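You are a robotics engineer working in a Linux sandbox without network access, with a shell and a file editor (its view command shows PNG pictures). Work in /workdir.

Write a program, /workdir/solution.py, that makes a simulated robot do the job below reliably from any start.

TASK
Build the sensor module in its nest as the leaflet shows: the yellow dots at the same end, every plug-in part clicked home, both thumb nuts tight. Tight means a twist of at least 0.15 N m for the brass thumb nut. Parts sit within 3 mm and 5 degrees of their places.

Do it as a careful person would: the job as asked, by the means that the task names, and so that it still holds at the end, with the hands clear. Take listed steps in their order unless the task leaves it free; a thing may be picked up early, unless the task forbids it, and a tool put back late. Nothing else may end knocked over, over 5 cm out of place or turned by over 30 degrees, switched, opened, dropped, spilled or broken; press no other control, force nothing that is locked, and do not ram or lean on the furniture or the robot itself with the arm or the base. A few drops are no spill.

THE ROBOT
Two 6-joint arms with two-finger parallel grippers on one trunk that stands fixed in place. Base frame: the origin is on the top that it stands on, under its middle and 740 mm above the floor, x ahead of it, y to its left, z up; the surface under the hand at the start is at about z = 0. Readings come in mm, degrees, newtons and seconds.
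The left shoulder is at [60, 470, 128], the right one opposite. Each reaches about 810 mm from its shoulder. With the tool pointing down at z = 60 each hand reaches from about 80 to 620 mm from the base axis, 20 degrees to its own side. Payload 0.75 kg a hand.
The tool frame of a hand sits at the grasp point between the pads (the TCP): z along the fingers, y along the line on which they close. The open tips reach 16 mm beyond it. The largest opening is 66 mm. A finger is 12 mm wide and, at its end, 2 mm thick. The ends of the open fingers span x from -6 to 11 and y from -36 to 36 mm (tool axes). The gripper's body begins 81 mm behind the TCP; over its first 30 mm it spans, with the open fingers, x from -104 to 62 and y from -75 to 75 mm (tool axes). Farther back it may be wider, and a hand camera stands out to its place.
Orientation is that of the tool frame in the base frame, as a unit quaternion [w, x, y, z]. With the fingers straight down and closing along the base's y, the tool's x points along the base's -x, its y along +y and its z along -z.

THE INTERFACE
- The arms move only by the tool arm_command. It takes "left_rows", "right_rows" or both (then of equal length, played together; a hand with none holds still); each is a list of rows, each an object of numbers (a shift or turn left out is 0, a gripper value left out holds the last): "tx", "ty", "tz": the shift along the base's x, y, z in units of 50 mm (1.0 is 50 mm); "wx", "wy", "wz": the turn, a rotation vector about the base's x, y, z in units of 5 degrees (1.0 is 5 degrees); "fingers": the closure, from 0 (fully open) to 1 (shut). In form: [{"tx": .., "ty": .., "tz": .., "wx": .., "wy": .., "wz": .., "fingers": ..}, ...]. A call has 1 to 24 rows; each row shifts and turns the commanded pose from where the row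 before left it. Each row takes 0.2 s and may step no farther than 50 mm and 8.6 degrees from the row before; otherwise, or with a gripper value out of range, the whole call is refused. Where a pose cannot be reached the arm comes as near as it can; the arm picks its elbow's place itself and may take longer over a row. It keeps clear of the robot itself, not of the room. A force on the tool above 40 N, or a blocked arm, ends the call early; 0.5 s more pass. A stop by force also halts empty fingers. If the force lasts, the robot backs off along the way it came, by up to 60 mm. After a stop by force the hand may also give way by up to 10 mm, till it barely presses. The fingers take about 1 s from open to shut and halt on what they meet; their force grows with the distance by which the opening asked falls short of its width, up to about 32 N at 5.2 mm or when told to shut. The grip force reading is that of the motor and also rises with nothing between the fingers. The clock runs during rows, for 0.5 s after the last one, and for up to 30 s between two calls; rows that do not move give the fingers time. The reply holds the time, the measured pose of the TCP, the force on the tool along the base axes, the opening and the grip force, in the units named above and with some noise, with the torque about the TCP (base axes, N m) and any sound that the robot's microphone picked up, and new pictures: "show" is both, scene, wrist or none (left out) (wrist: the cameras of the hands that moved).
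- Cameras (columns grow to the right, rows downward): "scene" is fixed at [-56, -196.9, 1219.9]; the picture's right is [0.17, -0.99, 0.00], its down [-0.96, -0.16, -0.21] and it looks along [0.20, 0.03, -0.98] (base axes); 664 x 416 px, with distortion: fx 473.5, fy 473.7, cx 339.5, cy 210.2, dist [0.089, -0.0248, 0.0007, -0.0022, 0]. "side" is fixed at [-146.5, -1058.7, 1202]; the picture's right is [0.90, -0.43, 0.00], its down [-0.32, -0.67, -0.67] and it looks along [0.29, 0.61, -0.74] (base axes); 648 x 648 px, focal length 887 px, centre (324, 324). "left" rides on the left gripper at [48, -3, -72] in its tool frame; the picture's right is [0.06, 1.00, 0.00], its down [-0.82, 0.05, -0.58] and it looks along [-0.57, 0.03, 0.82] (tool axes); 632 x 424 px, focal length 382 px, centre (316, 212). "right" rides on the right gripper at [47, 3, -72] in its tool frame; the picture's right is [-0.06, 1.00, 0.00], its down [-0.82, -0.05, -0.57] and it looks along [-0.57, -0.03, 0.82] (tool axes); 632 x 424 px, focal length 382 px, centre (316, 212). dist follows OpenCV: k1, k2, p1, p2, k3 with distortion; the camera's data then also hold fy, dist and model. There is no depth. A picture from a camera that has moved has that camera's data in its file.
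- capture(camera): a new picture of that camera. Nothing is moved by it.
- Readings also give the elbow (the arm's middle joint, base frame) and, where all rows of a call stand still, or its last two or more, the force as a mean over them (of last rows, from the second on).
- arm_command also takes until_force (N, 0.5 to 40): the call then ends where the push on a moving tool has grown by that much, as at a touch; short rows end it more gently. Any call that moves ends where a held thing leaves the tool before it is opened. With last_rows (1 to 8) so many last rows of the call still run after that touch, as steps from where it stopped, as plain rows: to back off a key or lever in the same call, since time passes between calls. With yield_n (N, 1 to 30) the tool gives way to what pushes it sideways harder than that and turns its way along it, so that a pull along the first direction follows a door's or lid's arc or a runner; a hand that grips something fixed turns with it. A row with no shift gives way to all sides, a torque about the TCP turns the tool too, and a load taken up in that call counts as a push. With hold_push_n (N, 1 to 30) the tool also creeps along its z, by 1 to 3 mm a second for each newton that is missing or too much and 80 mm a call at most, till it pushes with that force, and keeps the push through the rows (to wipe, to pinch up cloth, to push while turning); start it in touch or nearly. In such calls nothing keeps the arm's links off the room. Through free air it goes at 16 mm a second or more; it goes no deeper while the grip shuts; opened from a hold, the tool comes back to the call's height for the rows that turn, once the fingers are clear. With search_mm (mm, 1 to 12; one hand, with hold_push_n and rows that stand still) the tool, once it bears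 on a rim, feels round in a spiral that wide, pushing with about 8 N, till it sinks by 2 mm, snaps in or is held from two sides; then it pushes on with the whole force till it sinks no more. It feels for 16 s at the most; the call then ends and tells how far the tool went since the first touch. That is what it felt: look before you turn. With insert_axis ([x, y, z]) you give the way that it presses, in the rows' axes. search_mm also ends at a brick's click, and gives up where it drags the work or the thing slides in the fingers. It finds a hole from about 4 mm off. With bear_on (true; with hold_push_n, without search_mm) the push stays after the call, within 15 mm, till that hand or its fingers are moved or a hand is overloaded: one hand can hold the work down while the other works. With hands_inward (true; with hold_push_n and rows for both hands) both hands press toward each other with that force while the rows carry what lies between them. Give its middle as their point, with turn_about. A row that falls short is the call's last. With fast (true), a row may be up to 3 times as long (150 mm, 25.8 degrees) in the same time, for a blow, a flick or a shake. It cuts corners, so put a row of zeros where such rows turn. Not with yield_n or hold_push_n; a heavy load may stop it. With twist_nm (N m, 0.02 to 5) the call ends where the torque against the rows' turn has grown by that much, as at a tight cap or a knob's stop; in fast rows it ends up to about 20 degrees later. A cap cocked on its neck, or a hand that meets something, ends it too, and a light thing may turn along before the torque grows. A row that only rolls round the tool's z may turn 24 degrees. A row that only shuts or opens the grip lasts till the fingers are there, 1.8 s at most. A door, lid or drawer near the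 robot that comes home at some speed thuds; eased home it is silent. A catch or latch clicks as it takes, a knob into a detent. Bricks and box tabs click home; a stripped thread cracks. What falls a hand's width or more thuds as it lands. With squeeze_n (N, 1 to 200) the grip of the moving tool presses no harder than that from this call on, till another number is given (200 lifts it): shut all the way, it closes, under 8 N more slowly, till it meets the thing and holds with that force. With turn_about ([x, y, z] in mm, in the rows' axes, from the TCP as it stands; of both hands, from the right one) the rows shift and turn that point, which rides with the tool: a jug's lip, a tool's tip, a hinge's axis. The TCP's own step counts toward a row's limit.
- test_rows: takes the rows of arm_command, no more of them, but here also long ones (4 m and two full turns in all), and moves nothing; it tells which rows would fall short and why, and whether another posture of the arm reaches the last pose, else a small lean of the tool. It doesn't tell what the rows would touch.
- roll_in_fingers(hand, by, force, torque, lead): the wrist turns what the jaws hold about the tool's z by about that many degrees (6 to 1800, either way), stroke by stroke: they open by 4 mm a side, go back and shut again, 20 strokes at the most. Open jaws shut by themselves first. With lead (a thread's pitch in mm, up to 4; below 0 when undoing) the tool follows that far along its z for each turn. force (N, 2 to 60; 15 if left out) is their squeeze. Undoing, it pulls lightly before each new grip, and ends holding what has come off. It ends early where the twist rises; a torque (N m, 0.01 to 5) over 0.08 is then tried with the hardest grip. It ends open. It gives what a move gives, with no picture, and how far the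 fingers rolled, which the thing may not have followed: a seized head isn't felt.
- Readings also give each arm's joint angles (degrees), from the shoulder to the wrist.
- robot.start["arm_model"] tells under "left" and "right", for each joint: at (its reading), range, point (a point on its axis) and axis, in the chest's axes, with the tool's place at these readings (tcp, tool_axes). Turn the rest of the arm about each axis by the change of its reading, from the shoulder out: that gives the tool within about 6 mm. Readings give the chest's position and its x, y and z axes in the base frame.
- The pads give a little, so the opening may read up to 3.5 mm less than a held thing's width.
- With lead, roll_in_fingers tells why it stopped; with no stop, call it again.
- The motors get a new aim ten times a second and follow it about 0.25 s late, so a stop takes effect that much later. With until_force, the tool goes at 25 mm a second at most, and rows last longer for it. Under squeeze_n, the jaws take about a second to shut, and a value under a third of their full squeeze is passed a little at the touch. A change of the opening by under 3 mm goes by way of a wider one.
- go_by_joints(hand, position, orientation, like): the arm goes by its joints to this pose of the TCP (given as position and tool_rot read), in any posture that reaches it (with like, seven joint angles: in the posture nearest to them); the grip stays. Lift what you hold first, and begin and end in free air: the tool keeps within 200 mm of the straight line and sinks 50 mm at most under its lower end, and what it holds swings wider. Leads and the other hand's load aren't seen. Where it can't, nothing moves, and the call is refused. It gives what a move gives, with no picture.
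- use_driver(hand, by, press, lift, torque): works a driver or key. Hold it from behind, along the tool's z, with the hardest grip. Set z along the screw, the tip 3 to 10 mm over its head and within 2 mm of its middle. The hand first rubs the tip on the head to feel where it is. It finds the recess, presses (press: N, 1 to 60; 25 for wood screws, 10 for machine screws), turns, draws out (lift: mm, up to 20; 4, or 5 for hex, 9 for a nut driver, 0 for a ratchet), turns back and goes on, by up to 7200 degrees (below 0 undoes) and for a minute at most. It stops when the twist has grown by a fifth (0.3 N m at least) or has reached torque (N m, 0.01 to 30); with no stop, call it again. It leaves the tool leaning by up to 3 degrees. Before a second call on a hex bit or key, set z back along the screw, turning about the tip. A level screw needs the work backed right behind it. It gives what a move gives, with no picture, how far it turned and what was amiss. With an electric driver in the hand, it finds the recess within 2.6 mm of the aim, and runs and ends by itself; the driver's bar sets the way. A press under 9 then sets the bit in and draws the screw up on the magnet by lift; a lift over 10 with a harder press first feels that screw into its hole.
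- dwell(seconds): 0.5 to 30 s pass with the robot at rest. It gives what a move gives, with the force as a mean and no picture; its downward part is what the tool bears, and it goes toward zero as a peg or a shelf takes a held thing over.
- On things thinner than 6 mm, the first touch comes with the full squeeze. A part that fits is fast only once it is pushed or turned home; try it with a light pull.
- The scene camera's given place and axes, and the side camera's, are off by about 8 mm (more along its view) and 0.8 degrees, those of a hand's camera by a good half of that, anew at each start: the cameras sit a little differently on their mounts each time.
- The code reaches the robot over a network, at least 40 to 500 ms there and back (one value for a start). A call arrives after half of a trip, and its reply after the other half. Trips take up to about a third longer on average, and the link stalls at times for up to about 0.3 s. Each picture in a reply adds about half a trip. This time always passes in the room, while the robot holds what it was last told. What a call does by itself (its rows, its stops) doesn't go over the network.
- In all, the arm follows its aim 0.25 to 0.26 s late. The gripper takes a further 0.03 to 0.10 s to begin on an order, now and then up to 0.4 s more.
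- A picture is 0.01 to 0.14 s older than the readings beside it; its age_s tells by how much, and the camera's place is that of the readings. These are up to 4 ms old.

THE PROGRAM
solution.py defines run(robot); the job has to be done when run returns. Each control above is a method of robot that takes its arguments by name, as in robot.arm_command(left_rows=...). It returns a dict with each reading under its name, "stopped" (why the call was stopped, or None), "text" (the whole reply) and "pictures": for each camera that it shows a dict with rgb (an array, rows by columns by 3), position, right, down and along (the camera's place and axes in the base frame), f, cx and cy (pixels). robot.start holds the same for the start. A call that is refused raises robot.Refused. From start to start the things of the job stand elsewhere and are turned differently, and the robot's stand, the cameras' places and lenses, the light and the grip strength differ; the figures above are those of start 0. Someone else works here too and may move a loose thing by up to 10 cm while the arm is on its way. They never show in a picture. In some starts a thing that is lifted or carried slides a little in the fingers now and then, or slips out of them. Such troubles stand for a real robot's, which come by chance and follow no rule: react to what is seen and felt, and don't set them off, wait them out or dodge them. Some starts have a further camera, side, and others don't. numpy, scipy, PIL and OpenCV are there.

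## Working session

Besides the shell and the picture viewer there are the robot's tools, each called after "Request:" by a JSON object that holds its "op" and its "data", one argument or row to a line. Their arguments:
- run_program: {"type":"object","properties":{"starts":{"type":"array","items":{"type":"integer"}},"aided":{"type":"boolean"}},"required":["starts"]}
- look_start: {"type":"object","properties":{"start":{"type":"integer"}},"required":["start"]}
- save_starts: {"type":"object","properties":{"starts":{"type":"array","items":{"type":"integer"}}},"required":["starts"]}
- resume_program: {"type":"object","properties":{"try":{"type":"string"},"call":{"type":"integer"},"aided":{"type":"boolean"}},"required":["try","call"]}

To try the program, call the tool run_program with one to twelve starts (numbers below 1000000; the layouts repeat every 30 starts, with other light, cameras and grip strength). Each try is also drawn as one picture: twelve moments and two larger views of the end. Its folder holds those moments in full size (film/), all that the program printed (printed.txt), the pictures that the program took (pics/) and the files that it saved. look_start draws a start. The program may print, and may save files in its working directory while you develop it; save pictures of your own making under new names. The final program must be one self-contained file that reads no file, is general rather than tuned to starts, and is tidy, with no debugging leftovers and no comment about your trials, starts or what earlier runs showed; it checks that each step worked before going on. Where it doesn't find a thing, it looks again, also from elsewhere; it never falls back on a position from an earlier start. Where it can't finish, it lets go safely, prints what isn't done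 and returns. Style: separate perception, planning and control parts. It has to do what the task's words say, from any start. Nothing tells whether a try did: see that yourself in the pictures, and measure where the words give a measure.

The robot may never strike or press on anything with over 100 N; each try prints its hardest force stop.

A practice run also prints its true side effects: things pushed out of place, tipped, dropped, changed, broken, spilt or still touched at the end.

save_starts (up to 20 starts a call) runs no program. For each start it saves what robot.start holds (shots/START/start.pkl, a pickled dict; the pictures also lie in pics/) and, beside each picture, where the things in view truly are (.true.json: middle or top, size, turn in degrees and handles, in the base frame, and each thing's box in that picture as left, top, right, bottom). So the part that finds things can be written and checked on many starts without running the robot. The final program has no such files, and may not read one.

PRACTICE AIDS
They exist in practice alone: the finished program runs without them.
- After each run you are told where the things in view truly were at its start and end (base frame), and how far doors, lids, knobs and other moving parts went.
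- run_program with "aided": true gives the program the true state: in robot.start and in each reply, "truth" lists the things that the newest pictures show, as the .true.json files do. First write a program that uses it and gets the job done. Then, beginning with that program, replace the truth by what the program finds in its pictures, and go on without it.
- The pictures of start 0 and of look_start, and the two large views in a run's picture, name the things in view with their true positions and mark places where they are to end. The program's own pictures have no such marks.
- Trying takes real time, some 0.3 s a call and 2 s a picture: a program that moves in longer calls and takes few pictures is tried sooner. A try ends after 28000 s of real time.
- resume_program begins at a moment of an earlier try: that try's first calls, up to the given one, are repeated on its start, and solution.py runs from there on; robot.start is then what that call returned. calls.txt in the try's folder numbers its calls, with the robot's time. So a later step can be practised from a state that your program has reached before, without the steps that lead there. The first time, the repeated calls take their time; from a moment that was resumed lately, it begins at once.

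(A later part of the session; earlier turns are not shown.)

Request:
{"op": "run_program", "data": {
  "starts": [115,116,128,129,130,131,132,133,134,135,136,137]
}}

```text
start 115: the program ran to its end; ended at 1314 s after 562 calls; force stops 0; side effects: none; picture: runs/049_start115/film.png
truly, at the start (base frame, mm): circuit board middle [148.0, -274.0, 5.0], turned -68.0 degrees; clear cover middle [502.0, -398.0, 28.0], turned 157.0 degrees; spacer middle [480.0, 446.0, 7.0], turned -148.0 degrees; spacer middle [358.0, -28.0, 7.0], turned -24.0 degrees; spacer middle [411.0, 417.0, 15.0], turned -82.0 degrees; spacer middle [283.0, 375.0, 15.0], turned 163.0 degrees; terminal plug middle [339.0, 347.0, 15.0], turned -8.0 degrees; blade fuse middle [135.0, 65.0, 5.0], turned -5.0 degrees; blade fuse middle [399.0, -124.0, 5.0], turned 58.0 degrees; relay middle [314.0, 485.0, 14.0], turned -179.0 degrees; red sensor card middle [248.0, 250.0, 25.0], turned -88.0 degrees; blue sensor card middle [301.0, 402.0, 25.0], turned -88.0 degrees; yellow sensor card middle [243.0, 350.0, 25.0], turned -88.0 degrees; terminal plug middle [257.0, 192.0, 7.0], turned -107.0 degrees; brass thumb nut middle [513.0, 208.0, 8.0], turned -105.0 degrees; brass thumb nut middle [456.0, 162.0, 8.0], turned -115.0 degrees
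truly, at the end (base frame, mm): circuit board middle [270.0, 0.0, 47.0], turned -90.0 degrees; clear cover middle [270.0, 0.0, 55.0], turned -91.0 degrees; spacer middle [284.0, -82.0, 35.0], turned -120.0 degrees; spacer middle [256.0, 83.0, 35.0], turned -25.0 degrees; spacer middle [254.0, -82.0, 35.0], turned 89.0 degrees; spacer middle [285.0, 83.0, 35.0], turned 160.0 degrees; terminal plug middle [270.0, 66.0, 57.0], turned -90.0 degrees; blade fuse middle [270.0, 48.0, 58.0], turned -90.0 degrees; blade fuse middle [270.0, 29.0, 58.0], turned -90.0 degrees; relay middle [270.0, 10.0, 61.0], turned 90.0 degrees; red sensor card middle [270.0, -9.0, 61.0], turned 90.0 degrees; blue sensor card middle [270.0, -28.0, 61.0], turned 90.0 degrees; yellow sensor card middle [270.0, -47.0, 61.0], turned 89.0 degrees; terminal plug middle [269.0, -66.0, 57.0], turned -90.0 degrees; brass thumb nut middle [271.0, 133.0, 41.0], turned 40.0 degrees; brass thumb nut middle [270.0, -131.0, 41.0], turned 134.0 degrees
board: the right arm stopped: stopped in row 8 (right hand): the held thing left the tool; the commanded pose is now the measured one
plug: the plug isn't where it was seen

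start 116: the program ran to its end; ended at 1150 s after 469 calls; force stops 0; side effects: none; picture: runs/049_start116/film.png
truly, at the start (base frame, mm): circuit board middle [110.0, -247.0, 5.0], turned -73.0 degrees; clear cover middle [515.0, -345.0, 28.0], turned 136.0 degrees; spacer middle [92.0, 318.0, 7.0], turned 56.0 degrees; spacer middle [274.0, 502.0, 7.0], turned -22.0 degrees; spacer middle [486.0, 470.0, 7.0], turned 52.0 degrees; spacer middle [414.0, 316.0, 15.0], turned -97.0 degrees; terminal plug middle [321.0, 332.0, 20.0], turned 16.0 degrees; blade fuse middle [46.0, 98.0, 5.0], turned 78.0 degrees; blade fuse middle [550.0, 268.0, 5.0], turned -29.0 degrees; relay middle [423.0, 64.0, 16.0], turned -26.0 degrees; red sensor card middle [240.0, 255.0, 25.0], turned -90.0 degrees; blue sensor card middle [300.0, 405.0, 25.0], turned -90.0 degrees; yellow sensor card middle [240.0, 355.0, 25.0], turned -90.0 degrees; terminal plug middle [372.0, 189.0, 7.0], turned -129.0 degrees; brass thumb nut middle [563.0, 389.0, 8.0], turned -58.0 degrees; brass thumb nut middle [477.0, 305.0, 8.0], turned 47.0 degrees
truly, at the end (base frame, mm): circuit board middle [269.0, -1.0, 47.0], turned -90.0 degrees; clear cover middle [268.0, -1.0, 56.0], turned -90.0 degrees; spacer middle [255.0, 82.0, 35.0], turned 57.0 degrees; spacer middle [254.0, -83.0, 35.0], turned 95.0 degrees; spacer middle [284.0, -83.0, 35.0], turned -143.0 degrees; spacer middle [284.0, 82.0, 35.0], turned 162.0 degrees; terminal plug middle [269.0, 66.0, 57.0], turned 90.0 degrees; blade fuse middle [268.0, 28.0, 59.0], turned -90.0 degrees; blade fuse middle [269.0, 47.0, 58.0], turned -90.0 degrees; relay middle [269.0, 9.0, 61.0], turned -90.0 degrees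; red sensor card middle [268.0, -10.0, 61.0], turned 89.0 degrees; blue sensor card middle [269.0, -29.0, 61.0], turned 90.0 degrees; yellow sensor card middle [268.0, -48.0, 61.0], turned 90.0 degrees; terminal plug middle [268.0, -67.0, 57.0], turned -90.0 degrees; brass thumb nut middle [269.0, -132.0, 41.0], turned -107.0 degrees; brass thumb nut middle [270.0, 132.0, 41.0], turned 177.0 degrees
nut: the nut isn't where it was seen

start 128: the program ran to its end; ended at 1013 s after 450 calls; force stops 0; side effects: none; picture: runs/049_start128/film.png
truly, at the start (base frame, mm): circuit board middle [62.0, -316.0, 5.0], turned -166.0 degrees; clear cover middle [359.0, -305.0, 28.0], turned -94.0 degrees; spacer middle [264.0, 438.0, 15.0], turned 158.0 degrees; spacer middle [16.0, 267.0, 7.0], turned 52.0 degrees; spacer middle [120.0, 88.0, 7.0], turned -14.0 degrees; spacer middle [351.0, 161.0, 7.0], turned -129.0 degrees; terminal plug middle [229.0, 322.0, 20.0], turned -167.0 degrees; blade fuse middle [509.0, 359.0, 5.0], turned -106.0 degrees; blade fuse middle [377.0, 101.0, 5.0], turned 95.0 degrees; relay middle [564.0, 229.0, 16.0], turned 165.0 degrees; red sensor card middle [240.0, 255.0, 25.0], turned -90.0 degrees; blue sensor card middle [300.0, 405.0, 25.0], turned -90.0 degrees; yellow sensor card middle [240.0, 355.0, 25.0], turned -90.0 degrees; terminal plug middle [326.0, 291.0, 20.0], turned -32.0 degrees; brass thumb nut middle [270.0, 501.0, 8.0], turned -119.0 degrees; brass thumb nut middle [472.0, 255.0, 8.0], turned 8.0 degrees
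truly, at the end (base frame, mm): circuit board middle [270.0, 1.0, 47.0], turned -90.0 degrees; clear cover middle [270.0, 0.0, 56.0], turned 90.0 degrees; spacer middle [255.0, -82.0, 35.0], turned -75.0 degrees; spacer middle [285.0, 83.0, 35.0], turned -88.0 degrees; spacer middle [285.0, -82.0, 35.0], turned -56.0 degrees; spacer middle [256.0, 83.0, 35.0], turned 163.0 degrees; terminal plug middle [270.0, 67.0, 57.0], turned -91.0 degrees; blade fuse middle [270.0, 48.0, 58.0], turned -90.0 degrees; blade fuse middle [269.0, 29.0, 58.0], turned -90.0 degrees; relay middle [270.0, 10.0, 61.0], turned 89.0 degrees; red sensor card middle [269.0, -9.0, 61.0], turned 89.0 degrees; blue sensor card middle [269.0, -28.0, 61.0], turned 90.0 degrees; yellow sensor card middle [269.0, -47.0, 61.0], turned 89.0 degrees; terminal plug middle [270.0, -66.0, 57.0], turned -91.0 degrees; brass thumb nut middle [271.0, 133.0, 41.0], turned 45.0 degrees; brass thumb nut middle [269.0, -131.0, 41.0], turned -130.0 degrees

start 129: the program ran to its end; ended at 1287 s after 486 calls; force stops 0; side effects: none; picture: runs/049_start129/film.png
truly, at the start (base frame, mm): circuit board middle [108.0, -274.0, 5.0], turned -111.0 degrees; clear cover middle [380.0, -162.0, 28.0], turned 88.0 degrees; spacer middle [248.0, 477.0, 7.0], turned -2.0 degrees; spacer middle [440.0, 287.0, 7.0], turned -132.0 degrees; spacer middle [439.0, -28.0, 7.0], turned 42.0 degrees; spacer middle [369.0, 76.0, 7.0], turned 153.0 degrees; terminal plug middle [292.0, 360.0, 21.0], turned -88.0 degrees; blade fuse middle [524.0, 368.0, 5.0], turned 164.0 degrees; blade fuse middle [139.0, 125.0, 5.0], turned -116.0 degrees; relay middle [396.0, 420.0, 24.0], turned 56.0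 degrees; red sensor card middle [236.0, 258.0, 25.0], turned -88.0 degrees; blue sensor card middle [290.0, 410.0, 25.0], turned -88.0 degrees; yellow sensor card middle [232.0, 358.0, 25.0], turned -88.0 degrees; terminal plug middle [409.0, 196.0, 12.0], turned 63.0 degrees; brass thumb nut middle [502.0, 313.0, 8.0], turned -148.0 degrees; brass thumb nut middle [415.0, 156.0, 8.0], turned 87.0 degrees
truly, at the end (base frame, mm): circuit board middle [270.0, 1.0, 47.0], turned -90.0 degrees; clear cover middle [270.0, 1.0, 56.0], turned -90.0 degrees; spacer middle [256.0, -82.0, 35.0], turned 68.0 degrees; spacer middle [285.0, -82.0, 35.0], turned 175.0 degrees; spacer middle [286.0, 84.0, 35.0], turned 54.0 degrees; spacer middle [256.0, 84.0, 35.0], turned 119.0 degrees; terminal plug middle [271.0, 68.0, 57.0], turned -90.0 degrees; blade fuse middle [270.0, 30.0, 58.0], turned -90.0 degrees; blade fuse middle [270.0, 49.0, 58.0], turned -90.0 degrees; relay middle [271.0, 11.0, 61.0], turned 90.0 degrees; red sensor card middle [271.0, -8.0, 61.0], turned 89.0 degrees; blue sensor card middle [271.0, -27.0, 61.0], turned 90.0 degrees; yellow sensor card middle [271.0, -46.0, 61.0], turned 90.0 degrees; terminal plug middle [270.0, -65.0, 57.0], turned -90.0 degrees; brass thumb nut middle [271.0, -131.0, 41.0], turned 134.0 degrees; brass thumb nut middle [271.0, 133.0, 41.0], turned 177.0 degrees
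nut: the nut has slipped
nut: the nut has shifted too far in the fingers

start 130: the program ran to its end; ended at 1370 s after 812 calls; force stops 0; side effects: none; picture: runs/049_start130/film.png
truly, at the start (base frame, mm): circuit board middle [72.0, -217.0, 5.0], turned -86.0 degrees; clear cover middle [399.0, -423.0, 28.0], turned 103.0 degrees; spacer middle [440.0, 113.0, 7.0], turned -26.0 degrees; spacer middle [174.0, -39.0, 7.0], turned 167.0 degrees; spacer middle [447.0, -22.0, 7.0], turned -104.0 degrees; spacer middle [351.0, 85.0, 7.0], turned -178.0 degrees; terminal plug middle [320.0, 239.0, 20.0], turned 2.0 degrees; blade fuse middle [484.0, 357.0, 5.0], turned 155.0 degrees; blade fuse middle [369.0, -179.0, 5.0], turned -112.0 degrees; relay middle [98.0, 22.0, 16.0], turned 117.0 degrees; red sensor card middle [240.0, 155.0, 25.0], turned -90.0 degrees; blue sensor card middle [300.0, 305.0, 25.0], turned -90.0 degrees; yellow sensor card middle [240.0, 255.0, 25.0], turned -90.0 degrees; terminal plug middle [383.0, 180.0, 20.0], turned 35.0 degrees; brass thumb nut middle [524.0, 216.0, 8.0], turned -144.0 degrees; brass thumb nut middle [438.0, 63.0, 8.0], turned -44.0 degrees
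truly, at the end (base frame, mm): circuit board middle [270.0, -99.0, 47.0], turned -90.0 degrees; clear cover middle [399.0, -423.0, 28.0], turned 103.0 degrees; spacer middle [255.0, -183.0, 35.0], turned -117.0 degrees; spacer middle [255.0, -16.0, 35.0], turned 67.0 degrees; spacer middle [286.0, -182.0, 35.0], turned 150.0 degrees; spacer middle [285.0, -16.0, 35.0], turned 125.0 degrees; terminal plug middle [319.0, 241.0, 20.0], turned 2.0 degrees; blade fuse middle [439.0, 464.0, 5.0], turned 120.0 degrees; blade fuse middle [270.0, -70.0, 58.0], turned -90.0 degrees; relay middle [270.0, -89.0, 61.0], turned -91.0 degrees; red sensor card middle [270.0, -108.0, 61.0], turned 90.0 degrees; blue sensor card middle [270.0, -127.0, 61.0], turned -90.0 degrees; yellow sensor card middle [270.0, -146.0, 60.0], turned 89.0 degrees; terminal plug middle [382.0, 181.0, 20.0], turned 35.0 degrees; brass thumb nut middle [524.0, 216.0, 8.0], turned -144.0 degrees; brass thumb nut middle [438.0, 63.0, 8.0], turned -44.0 degrees
spacer: the spacer has shifted too far in the fingers
fuse: the fuse isn't where it was seen
fuse: the fuse isn't where it was seen
fuse: the fuse doesn't come to rest as planned
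fuse: the fuse doesn't come to rest as planned
fuse: the fuse doesn't come to rest as planned
fuse: the fuse doesn't come to rest as planned
fuse: the fuse doesn't come to rest as planned
fuse: the fuse doesn't come to rest as planned
fuse: the fuse doesn't come to rest as planned
fuse: the fuse doesn't come to rest as planned
Stopped: the fuse can't be put in. Not done: fuse, plug, plug, cover, nut, nut.

start 131: the program ran to its end; ended at 1098 s after 466 calls; force stops 0; side effects: none; picture: runs/049_start131/film.png
truly, at the start (base frame, mm): circuit board middle [194.0, -275.0, 5.0], turned -6.0 degrees; clear cover middle [379.0, -332.0, 28.0], turned -107.0 degrees; spacer middle [418.0, 314.0, 7.0], turned -112.0 degrees; spacer middle [343.0, 283.0, 15.0], turned -59.0 degrees; spacer middle [3.0, 262.0, 7.0], turned 36.0 degrees; spacer middle [365.0, 7.0, 7.0], turned 162.0 degrees; terminal plug middle [284.0, 305.0, 20.0], turned -114.0 degrees; blade fuse middle [92.0, 75.0, 5.0], turned 91.0 degrees; blade fuse middle [92.0, 211.0, 5.0], turned -162.0 degrees; relay middle [410.0, 132.0, 16.0], turned -148.0 degrees; red sensor card middle [190.0, 205.0, 25.0], turned -90.0 degrees; blue sensor card middle [250.0, 355.0, 25.0], turned -90.0 degrees; yellow sensor card middle [190.0, 305.0, 25.0], turned -90.0 degrees; terminal plug middle [220.0, 142.0, 7.0], turned 63.0 degrees; brass thumb nut middle [446.0, 358.0, 8.0], turned 116.0 degrees; brass thumb nut middle [421.0, 206.0, 8.0], turned 35.0 degrees
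truly, at the end (base frame, mm): circuit board middle [220.0, -50.0, 47.0], turned -90.0 degrees; clear cover middle [220.0, -50.0, 55.0], turned -91.0 degrees; spacer middle [235.0, 33.0, 35.0], turned -177.0 degrees; spacer middle [206.0, 33.0, 35.0], turned 165.0 degrees; spacer middle [204.0, -132.0, 35.0], turned 171.0 degrees; terminal plug middle [221.0, 17.0, 57.0], turned 89.0 degrees; blade fuse middle [220.0, -21.0, 58.0], turned -90.0 degrees; blade fuse middle [220.0, -2.0, 58.0], turned -90.0 degrees; relay middle [220.0, -40.0, 61.0], turned -90.0 degrees; red sensor card middle [220.0, -59.0, 61.0], turned -91.0 degrees; blue sensor card middle [220.0, -78.0, 62.0], turned 90.0 degrees; yellow sensor card middle [220.0, -97.0, 61.0], turned 90.0 degrees; terminal plug middle [220.0, -116.0, 57.0], turned -90.0 degrees; brass thumb nut middle [221.0, 83.0, 41.0], turned 157.0 degrees; brass thumb nut middle [219.0, -181.0, 41.0], turned 42.0 degrees; board rest middle [200.0, -380.0, 7.0], turned -90.0 degrees

start 132: the program ran to its end; ended at 943 s after 434 calls; force stops 0; side effects: none; picture: runs/049_start132/film.png
truly, at the start (base frame, mm): circuit board middle [79.0, -285.0, 5.0], turned 42.0 degrees; clear cover middle [378.0, -404.0, 28.0], turned -85.0 degrees; spacer middle [489.0, 319.0, 7.0], turned 21.0 degrees; spacer middle [263.0, 221.0, 15.0], turned 159.0 degrees; spacer middle [348.0, 414.0, 15.0], turned 140.0 degrees; spacer middle [404.0, 489.0, 7.0], turned 28.0 degrees; terminal plug middle [300.0, 355.0, 21.0], turned -90.0 degrees; blade fuse middle [93.0, 170.0, 5.0], turned 137.0 degrees; blade fuse middle [308.0, 322.0, 15.0], turned -106.0 degrees; relay middle [389.0, 174.0, 16.0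], turned 24.0 degrees; red sensor card middle [240.0, 255.0, 25.0], turned -90.0 degrees; blue sensor card middle [300.0, 405.0, 25.0], turned -90.0 degrees; yellow sensor card middle [240.0, 355.0, 25.0], turned -90.0 degrees; terminal plug middle [151.0, 350.0, 12.0], turned 58.0 degrees; brass thumb nut middle [409.0, 342.0, 16.0], turned -107.0 degrees; brass thumb nut middle [372.0, 298.0, 16.0], turned -173.0 degrees
truly, at the end (base frame, mm): circuit board middle [275.0, 9.0, 51.0], turned -91.0 degrees; clear cover middle [378.0, -404.0, 28.0], turned -85.0 degrees; spacer middle [285.0, -83.0, 35.0], turned 75.0 degrees; spacer middle [284.0, 83.0, 35.0], turned 126.0 degrees; spacer middle [254.0, 83.0, 35.0], turned 18.0 degrees; spacer middle [254.0, -83.0, 35.0], turned 69.0 degrees; terminal plug middle [297.0, 357.0, 21.0], turned -90.0 degrees; blade fuse middle [275.0, 37.0, 63.0], turned -91.0 degrees; blade fuse middle [413.0, 593.0, 5.0], turned 120.0 degrees; relay middle [275.0, 18.0, 65.0], turned -91.0 degrees; red sensor card middle [275.0, -1.0, 65.0], turned 88.0 degrees; blue sensor card middle [275.0, -20.0, 64.0], turned 88.0 degrees; yellow sensor card middle [274.0, -39.0, 63.0], turned 88.0 degrees; terminal plug middle [151.0, 350.0, 12.0], turned 58.0 degrees; brass thumb nut middle [406.0, 344.0, 16.0], turned -107.0 degrees; brass thumb nut middle [369.0, 300.0, 16.0], turned -173.0 degrees
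fuse: the place of the fuse isn't seen
fuse: the place of the fuse isn't seen
fuse: the place of the fuse isn't seen
fuse: the place of the fuse isn't seen
fuse: the place of the fuse isn't seen
fuse: the place of the fuse isn't seen
fuse: the place of the fuse isn't seen
fuse: the place of the fuse isn't seen
fuse: the place of the fuse isn't seen
fuse: the place of the fuse isn't seen
Stopped: the fuse can't be put in. Not done: fuse, plug, plug, cover, nut, nut.

start 133: the program ran to its end; ended at 1036 s after 433 calls; force stops 0; side effects: none; picture: runs/049_start133/film.png
truly, at the start (base frame, mm): circuit board middle [95.0, -150.0, 5.0], turned 11.0 degrees; clear cover middle [465.0, -288.0, 28.0], turned -68.0 degrees; spacer middle [347.0, 602.0, 7.0], turned 74.0 degrees; spacer middle [577.0, 403.0, 7.0], turned 95.0 degrees; spacer middle [374.0, 195.0, 7.0], turned -116.0 degrees; spacer middle [178.0, 551.0, 7.0], turned -77.0 degrees; terminal plug middle [261.0, 597.0, 12.0], turned -152.0 degrees; blade fuse middle [549.0, 480.0, 5.0], turned 143.0 degrees; blade fuse middle [384.0, 114.0, 5.0], turned -40.0 degrees; relay middle [371.0, 396.0, 24.0], turned -125.0 degrees; red sensor card middle [235.0, 346.0, 25.0], turned -91.0 degrees; blue sensor card middle [298.0, 495.0, 25.0], turned -91.0 degrees; yellow sensor card middle [237.0, 446.0, 25.0], turned -91.0 degrees; terminal plug middle [363.0, 440.0, 20.0], turned 59.0 degrees; brass thumb nut middle [440.0, 586.0, 8.0], turned -36.0 degrees; brass thumb nut middle [535.0, 420.0, 8.0], turned -94.0 degrees
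truly, at the end (base frame, mm): circuit board middle [270.0, 101.0, 47.0], turned -91.0 degrees; clear cover middle [270.0, 100.0, 55.0], turned 89.0 degrees; spacer middle [285.0, 183.0, 35.0], turned -122.0 degrees; spacer middle [284.0, 18.0, 35.0], turned -82.0 degrees; spacer middle [254.0, 18.0, 35.0], turned 146.0 degrees; spacer middle [256.0, 183.0, 35.0], turned 152.0 degrees; terminal plug middle [269.0, 34.0, 57.0], turned 90.0 degrees; blade fuse middle [270.0, 148.0, 58.0], turned -91.0 degrees; blade fuse middle [270.0, 129.0, 58.0], turned -91.0 degrees; relay middle [270.0, 110.0, 61.0], turned -90.0 degrees; red sensor card middle [270.0, 91.0, 61.0], turned -91.0 degrees; blue sensor card middle [270.0, 72.0, 62.0], turned 89.0 degrees; yellow sensor card middle [269.0, 53.0, 61.0], turned -91.0 degrees; terminal plug middle [270.0, 167.0, 57.0], turned -91.0 degrees; brass thumb nut middle [269.0, -31.0, 41.0], turned 163.0 degrees; brass thumb nut middle [271.0, 233.0, 41.0], turned 166.0 degrees
spacer: the spacer isn't where it was seen

start 134: the program ran to its end; ended at 1242 s after 474 calls; force stops 0; side effects: none; picture: runs/049_start134/film.png
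truly, at the start (base frame, mm): circuit board middle [138.0, -229.0, 17.0], turned -53.0 degrees; clear cover middle [451.0, -228.0, 28.0], turned 85.0 degrees; spacer middle [513.0, 581.0, 7.0], turned 121.0 degrees; spacer middle [112.0, 303.0, 7.0], turned 135.0 degrees; spacer middle [409.0, 405.0, 15.0], turned 18.0 degrees; spacer middle [452.0, 424.0, 7.0], turned 106.0 degrees; terminal plug middle [394.0, 439.0, 20.0], turned -54.0 degrees; blade fuse middle [351.0, 282.0, 5.0], turned -19.0 degrees; blade fuse middle [382.0, 516.0, 13.0], turned -30.0 degrees; relay middle [343.0, 576.0, 7.0], turned 65.0 degrees; red sensor card middle [240.0, 355.0, 25.0], turned -90.0 degrees; blue sensor card middle [300.0, 505.0, 25.0], turned -90.0 degrees; yellow sensor card middle [240.0, 455.0, 25.0], turned -90.0 degrees; terminal plug middle [294.0, 386.0, 20.0], turned -117.0 degrees; brass thumb nut middle [590.0, 442.0, 8.0], turned 98.0 degrees; brass thumb nut middle [439.0, 361.0, 12.0], turned 89.0 degrees
truly, at the end (base frame, mm): circuit board middle [270.0, 99.0, 47.0], turned -90.0 degrees; clear cover middle [271.0, 98.0, 56.0], turned -90.0 degrees; spacer middle [284.0, 16.0, 35.0], turned -34.0 degrees; spacer middle [256.0, 182.0, 35.0], turned 126.0 degrees; spacer middle [285.0, 182.0, 35.0], turned -11.0 degrees; spacer middle [255.0, 16.0, 35.0], turned -19.0 degrees; terminal plug middle [271.0, 166.0, 57.0], turned -91.0 degrees; blade fuse middle [271.0, 147.0, 58.0], turned -90.0 degrees; blade fuse middle [270.0, 128.0, 58.0], turned -90.0 degrees; relay middle [271.0, 109.0, 61.0], turned -90.0 degrees; red sensor card middle [270.0, 90.0, 61.0], turned -91.0 degrees; blue sensor card middle [270.0, 71.0, 61.0], turned 89.0 degrees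; yellow sensor card middle [270.0, 52.0, 61.0], turned 88.0 degrees; terminal plug middle [270.0, 33.0, 57.0], turned -91.0 degrees; brass thumb nut middle [269.0, -33.0, 41.0], turned 86.0 degrees; brass thumb nut middle [271.0, 231.0, 41.0], turned -97.0 degrees

start 135: the program ran to its end; ended at 1174 s after 503 calls; force stops 0; side effects: none; picture: runs/049_start135/film.png
truly, at the start (base frame, mm): circuit board middle [207.0, -520.0, 17.0], turned -121.0 degrees; clear cover middle [458.0, -472.0, 28.0], turned -54.0 degrees; spacer middle [183.0, 250.0, 7.0], turned 11.0 degrees; spacer middle [105.0, -25.0, 7.0], turned 133.0 degrees; spacer middle [153.0, 183.0, 7.0], turned 41.0 degrees; spacer middle [83.0, 310.0, 7.0], turned 60.0 degrees; terminal plug middle [349.0, 239.0, 15.0], turned 138.0 degrees; blade fuse middle [396.0, 216.0, 13.0], turned 135.0 degrees; blade fuse middle [419.0, 285.0, 13.0], turned 121.0 degrees; relay middle [382.0, 137.0, 24.0], turned 60.0 degrees; red sensor card middle [260.0, 164.0, 25.0], turned -91.0 degrees; blue sensor card middle [322.0, 313.0, 25.0], turned -91.0 degrees; yellow sensor card middle [261.0, 264.0, 25.0], turned -91.0 degrees; terminal plug middle [311.0, 104.0, 12.0], turned -131.0 degrees; brass thumb nut middle [421.0, 323.0, 16.0], turned -112.0 degrees; brass thumb nut middle [361.0, 72.0, 8.0], turned -50.0 degrees
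truly, at the end (base frame, mm): circuit board middle [270.0, -100.0, 47.0], turned -90.0 degrees; clear cover middle [269.0, -100.0, 55.0], turned 90.0 degrees; spacer middle [254.0, -182.0, 35.0], turned -138.0 degrees; spacer middle [285.0, -182.0, 35.0], turned 14.0 degrees; spacer middle [285.0, -17.0, 35.0], turned -55.0 degrees; spacer middle [256.0, -16.0, 35.0], turned 141.0 degrees; terminal plug middle [270.0, -33.0, 57.0], turned 90.0 degrees; blade fuse middle [269.0, -52.0, 58.0], turned -90.0 degrees; blade fuse middle [270.0, -71.0, 58.0], turned -90.0 degrees; relay middle [270.0, -90.0, 61.0], turned 89.0 degrees; red sensor card middle [269.0, -109.0, 61.0], turned 89.0 degrees; blue sensor card middle [270.0, -128.0, 62.0], turned 89.0 degrees; yellow sensor card middle [269.0, -147.0, 62.0], turned 89.0 degrees; terminal plug middle [270.0, -166.0, 57.0], turned -90.0 degrees; brass thumb nut middle [271.0, 33.0, 41.0], turned -154.0 degrees; brass thumb nut middle [269.0, -231.0, 41.0], turned -18.0 degrees

start 136: the program ran to its end; ended at 1325 s after 471 calls; force stops 0; side effects: none; picture: runs/049_start136/film.png
truly, at the start (base frame, mm): circuit board middle [67.0, -265.0, 12.0], turned 173.0 degrees; clear cover middle [449.0, -338.0, 28.0], turned 176.0 degrees; spacer middle [106.0, 149.0, 7.0], turned 70.0 degrees; spacer middle [514.0, 318.0, 7.0], turned -44.0 degrees; spacer middle [178.0, 152.0, 7.0], turned -95.0 degrees; spacer middle [395.0, 157.0, 7.0], turned 84.0 degrees; terminal plug middle [295.0, 401.0, 20.0], turned 117.0 degrees; blade fuse middle [359.0, 354.0, 10.0], turned -173.0 degrees; blade fuse middle [104.0, 62.0, 5.0], turned 44.0 degrees; relay middle [364.0, 49.0, 16.0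], turned -69.0 degrees; red sensor card middle [180.0, 258.0, 25.0], turned -83.0 degrees; blue sensor card middle [221.0, 414.0, 25.0], turned -83.0 degrees; yellow sensor card middle [168.0, 358.0, 25.0], turned -83.0 degrees; terminal plug middle [311.0, 349.0, 20.0], turned -49.0 degrees; brass thumb nut middle [505.0, 271.0, 8.0], turned 113.0 degrees; brass thumb nut middle [422.0, 243.0, 8.0], turned 96.0 degrees
truly, at the end (base frame, mm): circuit board middle [270.0, 0.0, 47.0], turned -91.0 degrees; clear cover middle [270.0, 0.0, 55.0], turned -91.0 degrees; spacer middle [286.0, 83.0, 35.0], turned 18.0 degrees; spacer middle [284.0, -82.0, 35.0], turned 31.0 degrees; spacer middle [256.0, 84.0, 35.0], turned 95.0 degrees; spacer middle [255.0, -82.0, 35.0], turned 95.0 degrees; terminal plug middle [269.0, -66.0, 57.0], turned -90.0 degrees; blade fuse middle [270.0, 48.0, 58.0], turned -91.0 degrees; blade fuse middle [270.0, 29.0, 58.0], turned -91.0 degrees; relay middle [270.0, 10.0, 61.0], turned 89.0 degrees; red sensor card middle [269.0, -9.0, 61.0], turned 90.0 degrees; blue sensor card middle [269.0, -28.0, 61.0], turned 89.0 degrees; yellow sensor card middle [269.0, -47.0, 61.0], turned 89.0 degrees; terminal plug middle [270.0, 67.0, 57.0], turned -91.0 degrees; brass thumb nut middle [271.0, 133.0, 41.0], turned -42.0 degrees; brass thumb nut middle [269.0, -131.0, 41.0], turned 101.0 degrees
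board: the right arm stopped: out of reach
board: the right arm stopped: out of reach
board: the right arm stopped: stopped in row 7 (right hand): the held thing left the tool; the commanded pose is now the measured one

start 137: the program ran to its end; ended at 1206 s after 555 calls; force stops 0; side effects: none; picture: runs/049_start137/film.png
truly, at the start (base frame, mm): circuit board middle [78.0, -281.0, 15.0], turned -24.0 degrees; clear cover middle [390.0, -314.0, 28.0], turned -90.0 degrees; spacer middle [392.0, -61.0, 7.0], turned 89.0 degrees; spacer middle [367.0, 271.0, 15.0], turned -70.0 degrees; spacer middle [142.0, -167.0, 7.0], turned 119.0 degrees; spacer middle [223.0, 172.0, 15.0], turned -22.0 degrees; terminal plug middle [347.0, 416.0, 12.0], turned 17.0 degrees; blade fuse middle [354.0, -74.0, 5.0], turned 107.0 degrees; blade fuse middle [179.0, 222.0, 7.0], turned 2.0 degrees; relay middle [446.0, 67.0, 16.0], turned -62.0 degrees; red sensor card middle [215.0, 141.0, 25.0], turned -92.0 degrees; blue sensor card middle [281.0, 288.0, 25.0], turned -92.0 degrees; yellow sensor card middle [219.0, 240.0, 25.0], turned -92.0 degrees; terminal plug middle [277.0, 188.0, 21.0], turned -92.0 degrees; brass thumb nut middle [463.0, 257.0, 8.0], turned 118.0 degrees; brass thumb nut middle [353.0, 126.0, 16.0], turned 90.0 degrees
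truly, at the end (base frame, mm): circuit board middle [270.0, -100.0, 47.0], turned -90.0 degrees; clear cover middle [270.0, -100.0, 55.0], turned 90.0 degrees; spacer middle [286.0, -16.0, 35.0], turned -4.0 degrees; spacer middle [285.0, -182.0, 35.0], turned -160.0 degrees; spacer middle [256.0, -17.0, 35.0], turned 17.0 degrees; spacer middle [255.0, -182.0, 35.0], turned -134.0 degrees; terminal plug middle [270.0, -166.0, 57.0], turned -90.0 degrees; blade fuse middle [270.0, -52.0, 58.0], turned -90.0 degrees; blade fuse middle [270.0, -71.0, 58.0], turned -90.0 degrees; relay middle [270.0, -90.0, 61.0], turned -91.0 degrees; red sensor card middle [270.0, -109.0, 61.0], turned 89.0 degrees; blue sensor card middle [270.0, -128.0, 61.0], turned -91.0 degrees; yellow sensor card middle [270.0, -147.0, 61.0], turned -89.0 degrees; terminal plug middle [270.0, -33.0, 57.0], turned -91.0 degrees; brass thumb nut middle [269.0, -231.0, 41.0], turned 161.0 degrees; brass thumb nut middle [271.0, 33.0, 41.0], turned 8.0 degrees
fuse: the fuse isn't where it was seen
```

```bash
cd /workdir; for s in 130 132; do ls runs/049_start$s/pics | grep png | tr '\n' ' ' | cut -c1-4000; echo; done; cat src/f3_fit.py
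```

```text
000_left.png 000_right.png 000_scene.png 000_side.png 007_left.png 008_left.png 009_left.png 011_left.png 012_left.png 013_left.png 014_left.png 019_right.png 020_right.png 021_right.png 022_right.png 024_right.png 025_right.png 026_right.png 027_right.png 029_right.png 030_right.png 034_left.png 035_left.png 037_left.png 039_left.png 041_left.png 045_left.png 046_left.png 047_left.png 055_left.png 063_left.png 064_left.png 070_left.png 074_right.png 078_left.png 082_left.png 083_left.png 084_left.png 090_left.png 092_left.png 094_left.png 095_left.png 101_left.png 102_left.png 103_left.png 110_left.png 112_left.png 113_left.png 114_left.png 118_left.png 119_left.png 120_left.png 126_left.png 130_right.png 134_right.png 135_right.png 136_right.png 143_right.png 145_right.png 146_right.png 147_right.png 151_right.png 152_right.png 153_right.png 161_right.png 163_right.png 164_right.png 165_right.png 167_right.png 170_right.png 171_right.png 172_right.png 180_right.png 182_left.png 183_left.png 189_left.png 190_left.png 192_left.png 201_left.png 202_left.png 203_left.png 208_left.png 210_left.png 211_left.png 224_left.png 225_left.png 226_left.png 231_left.png 233_left.png 235_left.png 249_left.png 250_left.png 251_left.png 255_left.png 256_left.png 259_left.png 269_left.png 271_right.png 272_right.png 277_right.png 278_right.png 279_right.png 283_right.png 287_left.png 292_left.png 293_left.png 295_left.png 307_left.png 308_left.png 309_left.png 311_left.png 312_left.png 318_left.png 319_left.png 320_left.png 325_left.png 326_left.png 328_left.png 329_left.png 334_left.png 335_left.png 336_left.png 341_left.png 343_left.png 348_left.png 349_left.png 350_left.png 356_left.png 357_left.png 361_left.png 362_left.png 363_left.png 368_left.png 369_left.png 375_left.png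 376_left.png 377_left.png 382_left.png 384_left.png 385_left.png 390_left.png 391_left.png 392_left.png 398_left.png 399_left.png 403_left.png 404_left.png 405_left.png 410_left.png 411_left.png 418_left.png 419_left.png 420_left.png 427_left.png 428_left.png 433_left.png 434_left.png 435_left.png 441_left.png 443_left.png 445_left.png 451_left.png 452_left.png 453_left.png 458_left.png 460_left.png 466_left.png 467_left.png 468_left.png 474_left.png 476_left.png 482_left.png 483_left.png 484_left.png 490_left.png 491_left.png 497_left.png 498_left.png 499_left.png 505_left.png 508_left.png 510_left.png 516_left.png 517_left.png 518_left.png 524_left.png 526_left.png 531_left.png 532_left.png 534_left.png 541_left.png 542_left.png 548_left.png 549_left.png 550_left.png 556_left.png 557_left.png 562_left.png 563_left.png 564_left.png 572_left.png 574_left.png 576_left.png 583_left.png 584_left.png 585_left.png 591_left.png 593_left.png 601_left.png 602_left.png 603_left.png 611_left.png 612_left.png 618_left.png 619_left.png 620_left.png 627_left.png 628_left.png 634_left.png 635_left.png 636_left.png 644_left.png 646_left.png 647_left.png 654_left.png 655_left.png 656_left.png 663_left.png 664_left.png 671_left.png 672_left.png 673_left.png 679_left.png 681_left.png 688_left.png 689_left.png 690_left.png 698_left.png 699_left.png 706_left.png 707_left.png 708_left.png 715_left.png 717_left.png 720_left.png 728_left.png 729_left.png 730_left.png 736_left.png 738_left.png 745_left.png 746_left.png 747_left.png 755_left.png 756_left.png 763_left.png 765_left.png 766_left.png 774_left.png 775_left.png 782_left.png 783_left.png 784_left.png 791_left.png 793_left.png 794_left.png 801_left.png 802_left.png 803_left.png 810_left.png 811_left.png 820_left.png 821_left.png 822_left.png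 830_left.png 831_left.png 840_left.png 841_left.png 842_left.png 850_left.png 851_left.png 858_left.png 859_left.png 860_left.png 869_left.png 

000_left.png 000_right.png 000_scene.png 000_side.png 007_left.png 008_left.png 009_left.png 011_left.png 012_left.png 013_left.png 015_left.png 019_right.png 020_right.png 021_right.png 023_right.png 024_right.png 025_right.png 027_right.png 028_right.png 030_right.png 031_right.png 035_left.png 036_left.png 038_left.png 040_left.png 042_left.png 048_left.png 049_left.png 051_left.png 060_left.png 062_left.png 063_left.png 065_left.png 068_left.png 070_left.png 071_left.png 082_left.png 089_left.png 091_left.png 092_left.png 094_left.png 100_left.png 101_left.png 102_left.png 110_left.png 113_left.png 114_left.png 115_left.png 121_left.png 122_left.png 123_left.png 129_left.png 131_left.png 134_right.png 135_right.png 136_right.png 141_right.png 142_right.png 143_right.png 152_right.png 155_left.png 156_left.png 161_left.png 163_left.png 165_left.png 174_left.png 175_left.png 176_left.png 181_left.png 182_left.png 184_left.png 193_left.png 194_left.png 195_left.png 201_left.png 202_left.png 204_left.png 214_left.png 215_left.png 216_left.png 223_left.png 224_left.png 226_left.png 237_left.png 238_left.png 239_left.png 245_left.png 247_left.png 249_left.png 260_left.png 261_left.png 263_left.png 268_left.png 269_left.png 270_left.png 277_left.png 278_left.png 284_left.png 285_left.png 288_left.png 302_left.png 303_left.png 306_left.png 311_left.png 312_left.png 313_left.png 318_left.png 319_left.png 321_left.png 324_left.png 329_left.png 330_left.png 331_left.png 336_left.png 337_left.png 339_left.png 342_left.png 347_left.png 348_left.png 349_left.png 354_left.png 355_left.png 357_left.png 360_left.png 366_left.png 367_left.png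 368_left.png 373_left.png 374_left.png 376_left.png 379_left.png 385_left.png 386_left.png 387_left.png 392_left.png 393_left.png 395_left.png 398_left.png 404_left.png 405_left.png 406_left.png 411_left.png 412_left.png 414_left.png 416_left.png 422_left.png 423_left.png 424_left.png 429_left.png 430_left.png 432_left.png 434_left.png 440_left.png 443_right.png 446_left.png 451_left.png 452_left.png 454_left.png 457_left.png 463_left.png 466_right.png 469_left.png 475_left.png 476_left.png 478_left.png 480_left.png 485_left.png 

# =============================================================================
# Control: putting parts in their seats
# =============================================================================

TIGHT = 0.15
LONG_STROKE, SHORT_STROKE, STROKES_TO_SEAT = 64.0, 40.0, 36
WIDE_GRIP, LIGHT_GRIP, FULL_GRIP = fingers_row(NUT_WIDTH + 6), fingers_row(NUT_WIDTH - 3.5), fingers_row(0)
# where to try for a seat, from the place that the picture gives: along and across the module
TRIALS = ((0, 0), (0, 0), (1.5, 0), (-1.5, 0), (0, 1.5), (0, -1.5), (3, 0), (-3, 0))
# parts that hide their seats when held, and from how high the empty hand looks at those beforehand
HIDING = {"board": 70, "cover": 80, "nut": 45}
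MOST_LEAN, UNSNAPPED = 3.8, 3.0


class Fitter(Handler):
    """Puts the held part in its seat; `home` is always the tool's pose with the part seated."""

    def fit_base(self, shot, seat, spread, reaches):
        """Fits the thing that takes a part, about that part's seat."""
        base = self.bench.built_in(seat.on)
        others = self.bench.things + ([] if self.held is None else [self.held.at(shot.tool @ self.grasp)])
        return fit_thing(shot.view(), base, spread, others, pose((base.frame @ seat.frame)[:3, 3]), reaches)

    def sight(self, shot, seat):
        """The pose of a seat as it shows in a picture."""
        fit = self.fit_base(shot, seat, (2, 2, 1, 0.4, 0.4, 0.6), (16, 8, 4))
        if fit.support < 0.2:
            raise Setback(f"the place of the {seat.kind} isn't seen")
        return fit.frame @ seat.frame

    def line_up(self, shot, move, seat):
        """Finds `home`, if the part still sits so in the fingers that it can be put in."""
        seated = self.tool_for(self.bench.built_in(seat.on).frame @ seat.frame, shot.tool)
        astray = difference(seated, move.give.tool)
        if norm(astray[3:]) > 20 or astray[2] < -4 \
                or self.terrain().room(shifted(seated, Z * 2), move.give.width, move.give.width + 4) < 0:
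            raise Setback(f"the {seat.kind} has shifted too far in the fingers")
        return self.tool_for(move.goal, shot.tool)

    def enter(self, arm, home, seat):
        """Lowers the part; where it bears on a rim, rubs it lightly in a spiral. Tells if it went in."""
        plugged = seat.on == "board"
        deep, inside = max(seat.entry - 9, 0 if plugged else -1), seat.entry - (2.8 if plugged else 4.8)
        self.reach(arm, shifted(home, Z * np.clip(height_over(arm, home), seat.entry + 1, seat.entry + 2.5)))
        arm.trace([(shifted(home, Z * height), 0) for height in np.linspace(seat.entry, deep, 4)])
        if height_over(arm, home) > inside:
            centre, radius = plumb(arm, home, height_over(arm, home) - 1.5), 2.2 if plugged else 3.0
            spiral = [shifted(centre, radius * min(0.3 + k / 10, 1) * turn(Z * 45 * k)[:, 0]) for k in range(17)]
            arm.trace([(tool, 1.0) for tool in [*spiral, centre]] + [(plumb(arm, home, deep), 0)] * 2)
        if not self.still_holding():
            raise Setback(f"the {seat.kind} has slipped")
        return height_over(arm, home) < inside and distance_aside(arm, home) < 4.3

    def press(self, arm, home):
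        """Presses the part into its socket harder and harder, till it snaps; not hard if it stays as high as the rim."""
        start = plumb(arm, home, 0)
        for force in (4, 7, 10, 13, 17):
            if "snap" in arm.heard or distance_aside(arm, start) > 3 or force > 10 and height_over(arm, home) > 4.4:
                break
            tool = shifted(start, Z * (height_over(arm, home) - 1.5))
            arm.trace([(tool, force - 1.5), (tool, force)])
        arm.step(arm.tool, free=False)

    def lower(self, arm, home):
        """Slides the part down its posts or studs; tells if it got to their foot, and not beside them."""
        for _ in range(4):
            arm.trace([(plumb(arm, home, height), 0) for height in np.linspace(height_over(arm, home), -2, 4)[1:]])
            if height_over(arm, home) < 2.5:
                break
        return height_over(arm, home) < 3.6 and distance_aside(arm, home) < 4.3

    def sits(self, arm, home):
        """Whether a small part is in its seat also by the picture, as it may have given way in the fingers."""
        miss = difference(arm.tool @ self.imprint.follow(arm.shot())[0] @ self.grasp, home @ self.grasp)
        return norm(miss[:2]) < 4.3 and miss[2] < 4.6 and norm(miss[3:]) < 15

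    def caught(self, arm, seat, before):
        """Lifts the part a little; if the board comes with it, the socket has a grip on it and it is set down again."""
        low = arm.tool
        for height in (3.5, 4.5, 5, 5):
            arm.step(plumb(arm, low, height))
            if height_over(arm, low) > 3.5:
                break
        was, now = ((self.fit_base(shot, seat, (3, 3, 4, 1, 2, 1), (20, 10, 6, 4)).frame @ seat.frame)[2, 3]
                    for shot in (before, arm.shot()))
        if height_over(arm, low) - (now - was) > max(height_over(arm, low), 3.5) / 2:
            return False
        arm.trace([(plumb(arm, low, 2), 0), (plumb(arm, low, -0.5), 0)])
        return True

    def put_in(self, arm, home, seat, shot):
        """One attempt to get the held part into its seat, so that it may be let go."""
        arm.heard = ""
        if seat.on != "board":
            return self.enter(arm, home, seat) and self.lower(arm, home) and (seat.kind in LARGE or self.sits(arm, home))
        with contextlib.suppress(Setback):
            self.enter(arm, home, seat)
            self.press(arm, home)
        return "snap" in arm.heard or self.caught(arm, seat, shot)

    def install(self, move, seat):
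        """Seats the held part, lets go and makes sure that it is there."""
        arm, thing, base = move.give.arm, self.held, self.bench.built_in(seat.on)
        shot = self.carry(arm, shifted(self.tool_for(move.goal, move.give.tool), Z * (seat.entry + 12)))
        for aside in TRIALS:
            self.check_grasp(shot)
            if seat.kind not in HIDING:
                move.goal = self.sight(shot, seat)
            home = shifted(self.line_up(shot, move, seat), base.frame[:3, :2] @ aside)
            if self.put_in(arm, home, seat, shot):
                break
            arm.travel([arm.solve(plumb(arm, home, seat.entry + 12))], stride=8, rest=1, look=True)
            shot = arm.shot()
        else:
            raise Setback(f"the {seat.kind} doesn't go in")
        self.let_go(arm, move.give.opening)
        if seat.on == "board":
            self.secure(move.give, thing, seat)
        else:
            self.confirm(arm.shot(), thing, nearest_likeness(thing.kind, move.goal, thing.frame))
        self.count_in(thing, seat)

    def confirm(self, shot, thing, goal):
        """Makes sure by a picture that a part is in its seat."""
        fit = fit_thing(shot.view(), thing.at(goal), (2, 2, 1, 1.5, 1.5, 2), self.bench.without(thing))
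        miss = difference(fit.frame @ pose(thing.solid.middle), goal @ pose(thing.solid.middle))
        if fit.support < 0.2 or norm(miss[:2]) > 4 or miss[2] > 3:
            raise Setback(f"the {thing.kind} doesn't sit right")

    def secure(self, hold, thing, seat):
        """Looks at a part in its socket; while it leans or hasn't snapped in, grips it anew, rights it and presses."""
        arm, planned = hold.arm, self.bench.built_in(seat.on).frame @ seat.frame
        for vigour in (1.0, 1.5, 2.0):
            shot, snapped = arm.shot(), "snap" in arm.heard
            goal, proud = self.sight(shot, seat), Z * (0 if snapped else UNSNAPPED)
            thing.frame = shifted(goal, proud)
            lean = lean_in_socket(shot.view(), thing, self.bench.without(thing))
            if snapped and abs(lean) < MOST_LEAN:
                return
            pivot, home = thing.frame @ pose(Z * NOSE / 2), goal @ inverse(planned) @ hold.tool
            self.reach(arm, shifted(home, proud), 0.7, 2)
            arm.grip(0.0)
            rocks = [pivot @ pose(rotation=turn(Y * -lean * vigour * share)) @ inverse(pivot) for share in (0.5, 1, 1)]
            arm.trace([(rock @ arm.tool, 3.0) for rock in rocks])
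            self.press(arm, rocks[-1] @ home)
            self.lift_off(arm, hold.opening)
        if "snap" not in arm.heard:
            raise LookupError(f"the {thing.kind} doesn't click home")

    def count_in(self, thing, seat):
        """Notes a part as built in."""
        base = self.bench.built_in(seat.on)
        self.held, self.hold.arm.heard = None, ""
        self.bench.loose = [other for other in self.bench.loose if other is not thing]
        if seat.kind == "cover":
            self.bench.built = [Thing("module", base.frame)]
        elif seat.on == "board":
            base.solid = Solid(base.solid.pieces + moved(thing.solid.pieces, seat.frame[:3, 3]))
        else:
            self.bench.built.append(Thing(thing.kind, base.frame @ seat.frame))

    def tighten(self, seat):
        """Runs a nut down its stud, then turns it with a full grip until its twist has twice stopped the hand."""
        while seat.stops < 2:
            arm, tool = self.straddle(seat)
            self.run_down(arm, tool, seat)
            self.pull_up(arm, tool, seat)
            self.free_hand()
        self.bench.built[-1].frame[2, 3] = NUT_SEAT

    def straddle(self, seat):
        """Puts the open fingers of a hand round the nut on a stud; returns the arm and its tool's pose."""
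        module = self.bench.built_in(seat.on).frame
        place = (module @ seat.frame)[:3, 3]
        arms = sorted(self.arms, key=lambda arm: arm is not self.active)
        arm, tool = screwing_pose(arms, place, place - module[:3, 3])
        self.hover(arm, shifted(tool, Z * 45), opening=NUT_WIDTH + 10, rest=1, look=True)
        tool = shifted(tool, (self.sight(arm.shot(), seat)[:3, 3] - place) * [1, 1, 0])
        self.reach(arm, shifted(tool, Z * 20), 0.8, 2)
        self.reach(arm, tool, 0.7, 2)
        return arm, tool

    def run_down(self, arm, tool, seat):
        """Makes those of the light strokes that are still to be made."""
        while seat.strokes < STROKES_TO_SEAT:
            seat.strokes += 2
            arm.play([row for _ in range(2) for row in (
                WIDE_GRIP, *arm.rewind_rows(tool, -LONG_STROKE / 2), STILL, LIGHT_GRIP, *arm.roll_rows(LONG_STROKE), STILL)])
            if arm.width < NUT_WIDTH - 3.4:
                raise Setback("the fingers lost the nut")

    def pull_up(self, arm, tool, seat):
        """Turns the nut till its twist stops the hand; as that eases the hand back, firm strokes follow."""
        def regrip():
            return [WIDE_GRIP, *arm.rewind_rows(tool @ pose(-2.5 * X), -SHORT_STROKE / 2), STILL, STILL, FULL_GRIP]

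        for _ in range(20):
            arm.play(regrip())
            if arm.wring(SHORT_STROKE, TIGHT):
                break
        else:
            raise Setback("the nut doesn't get tight")
        seat.stops += 1
        for _ in range(2):
            arm.play([*regrip(), *arm.roll_rows(0.8 * SHORT_STROKE, 12.0), STILL])
```

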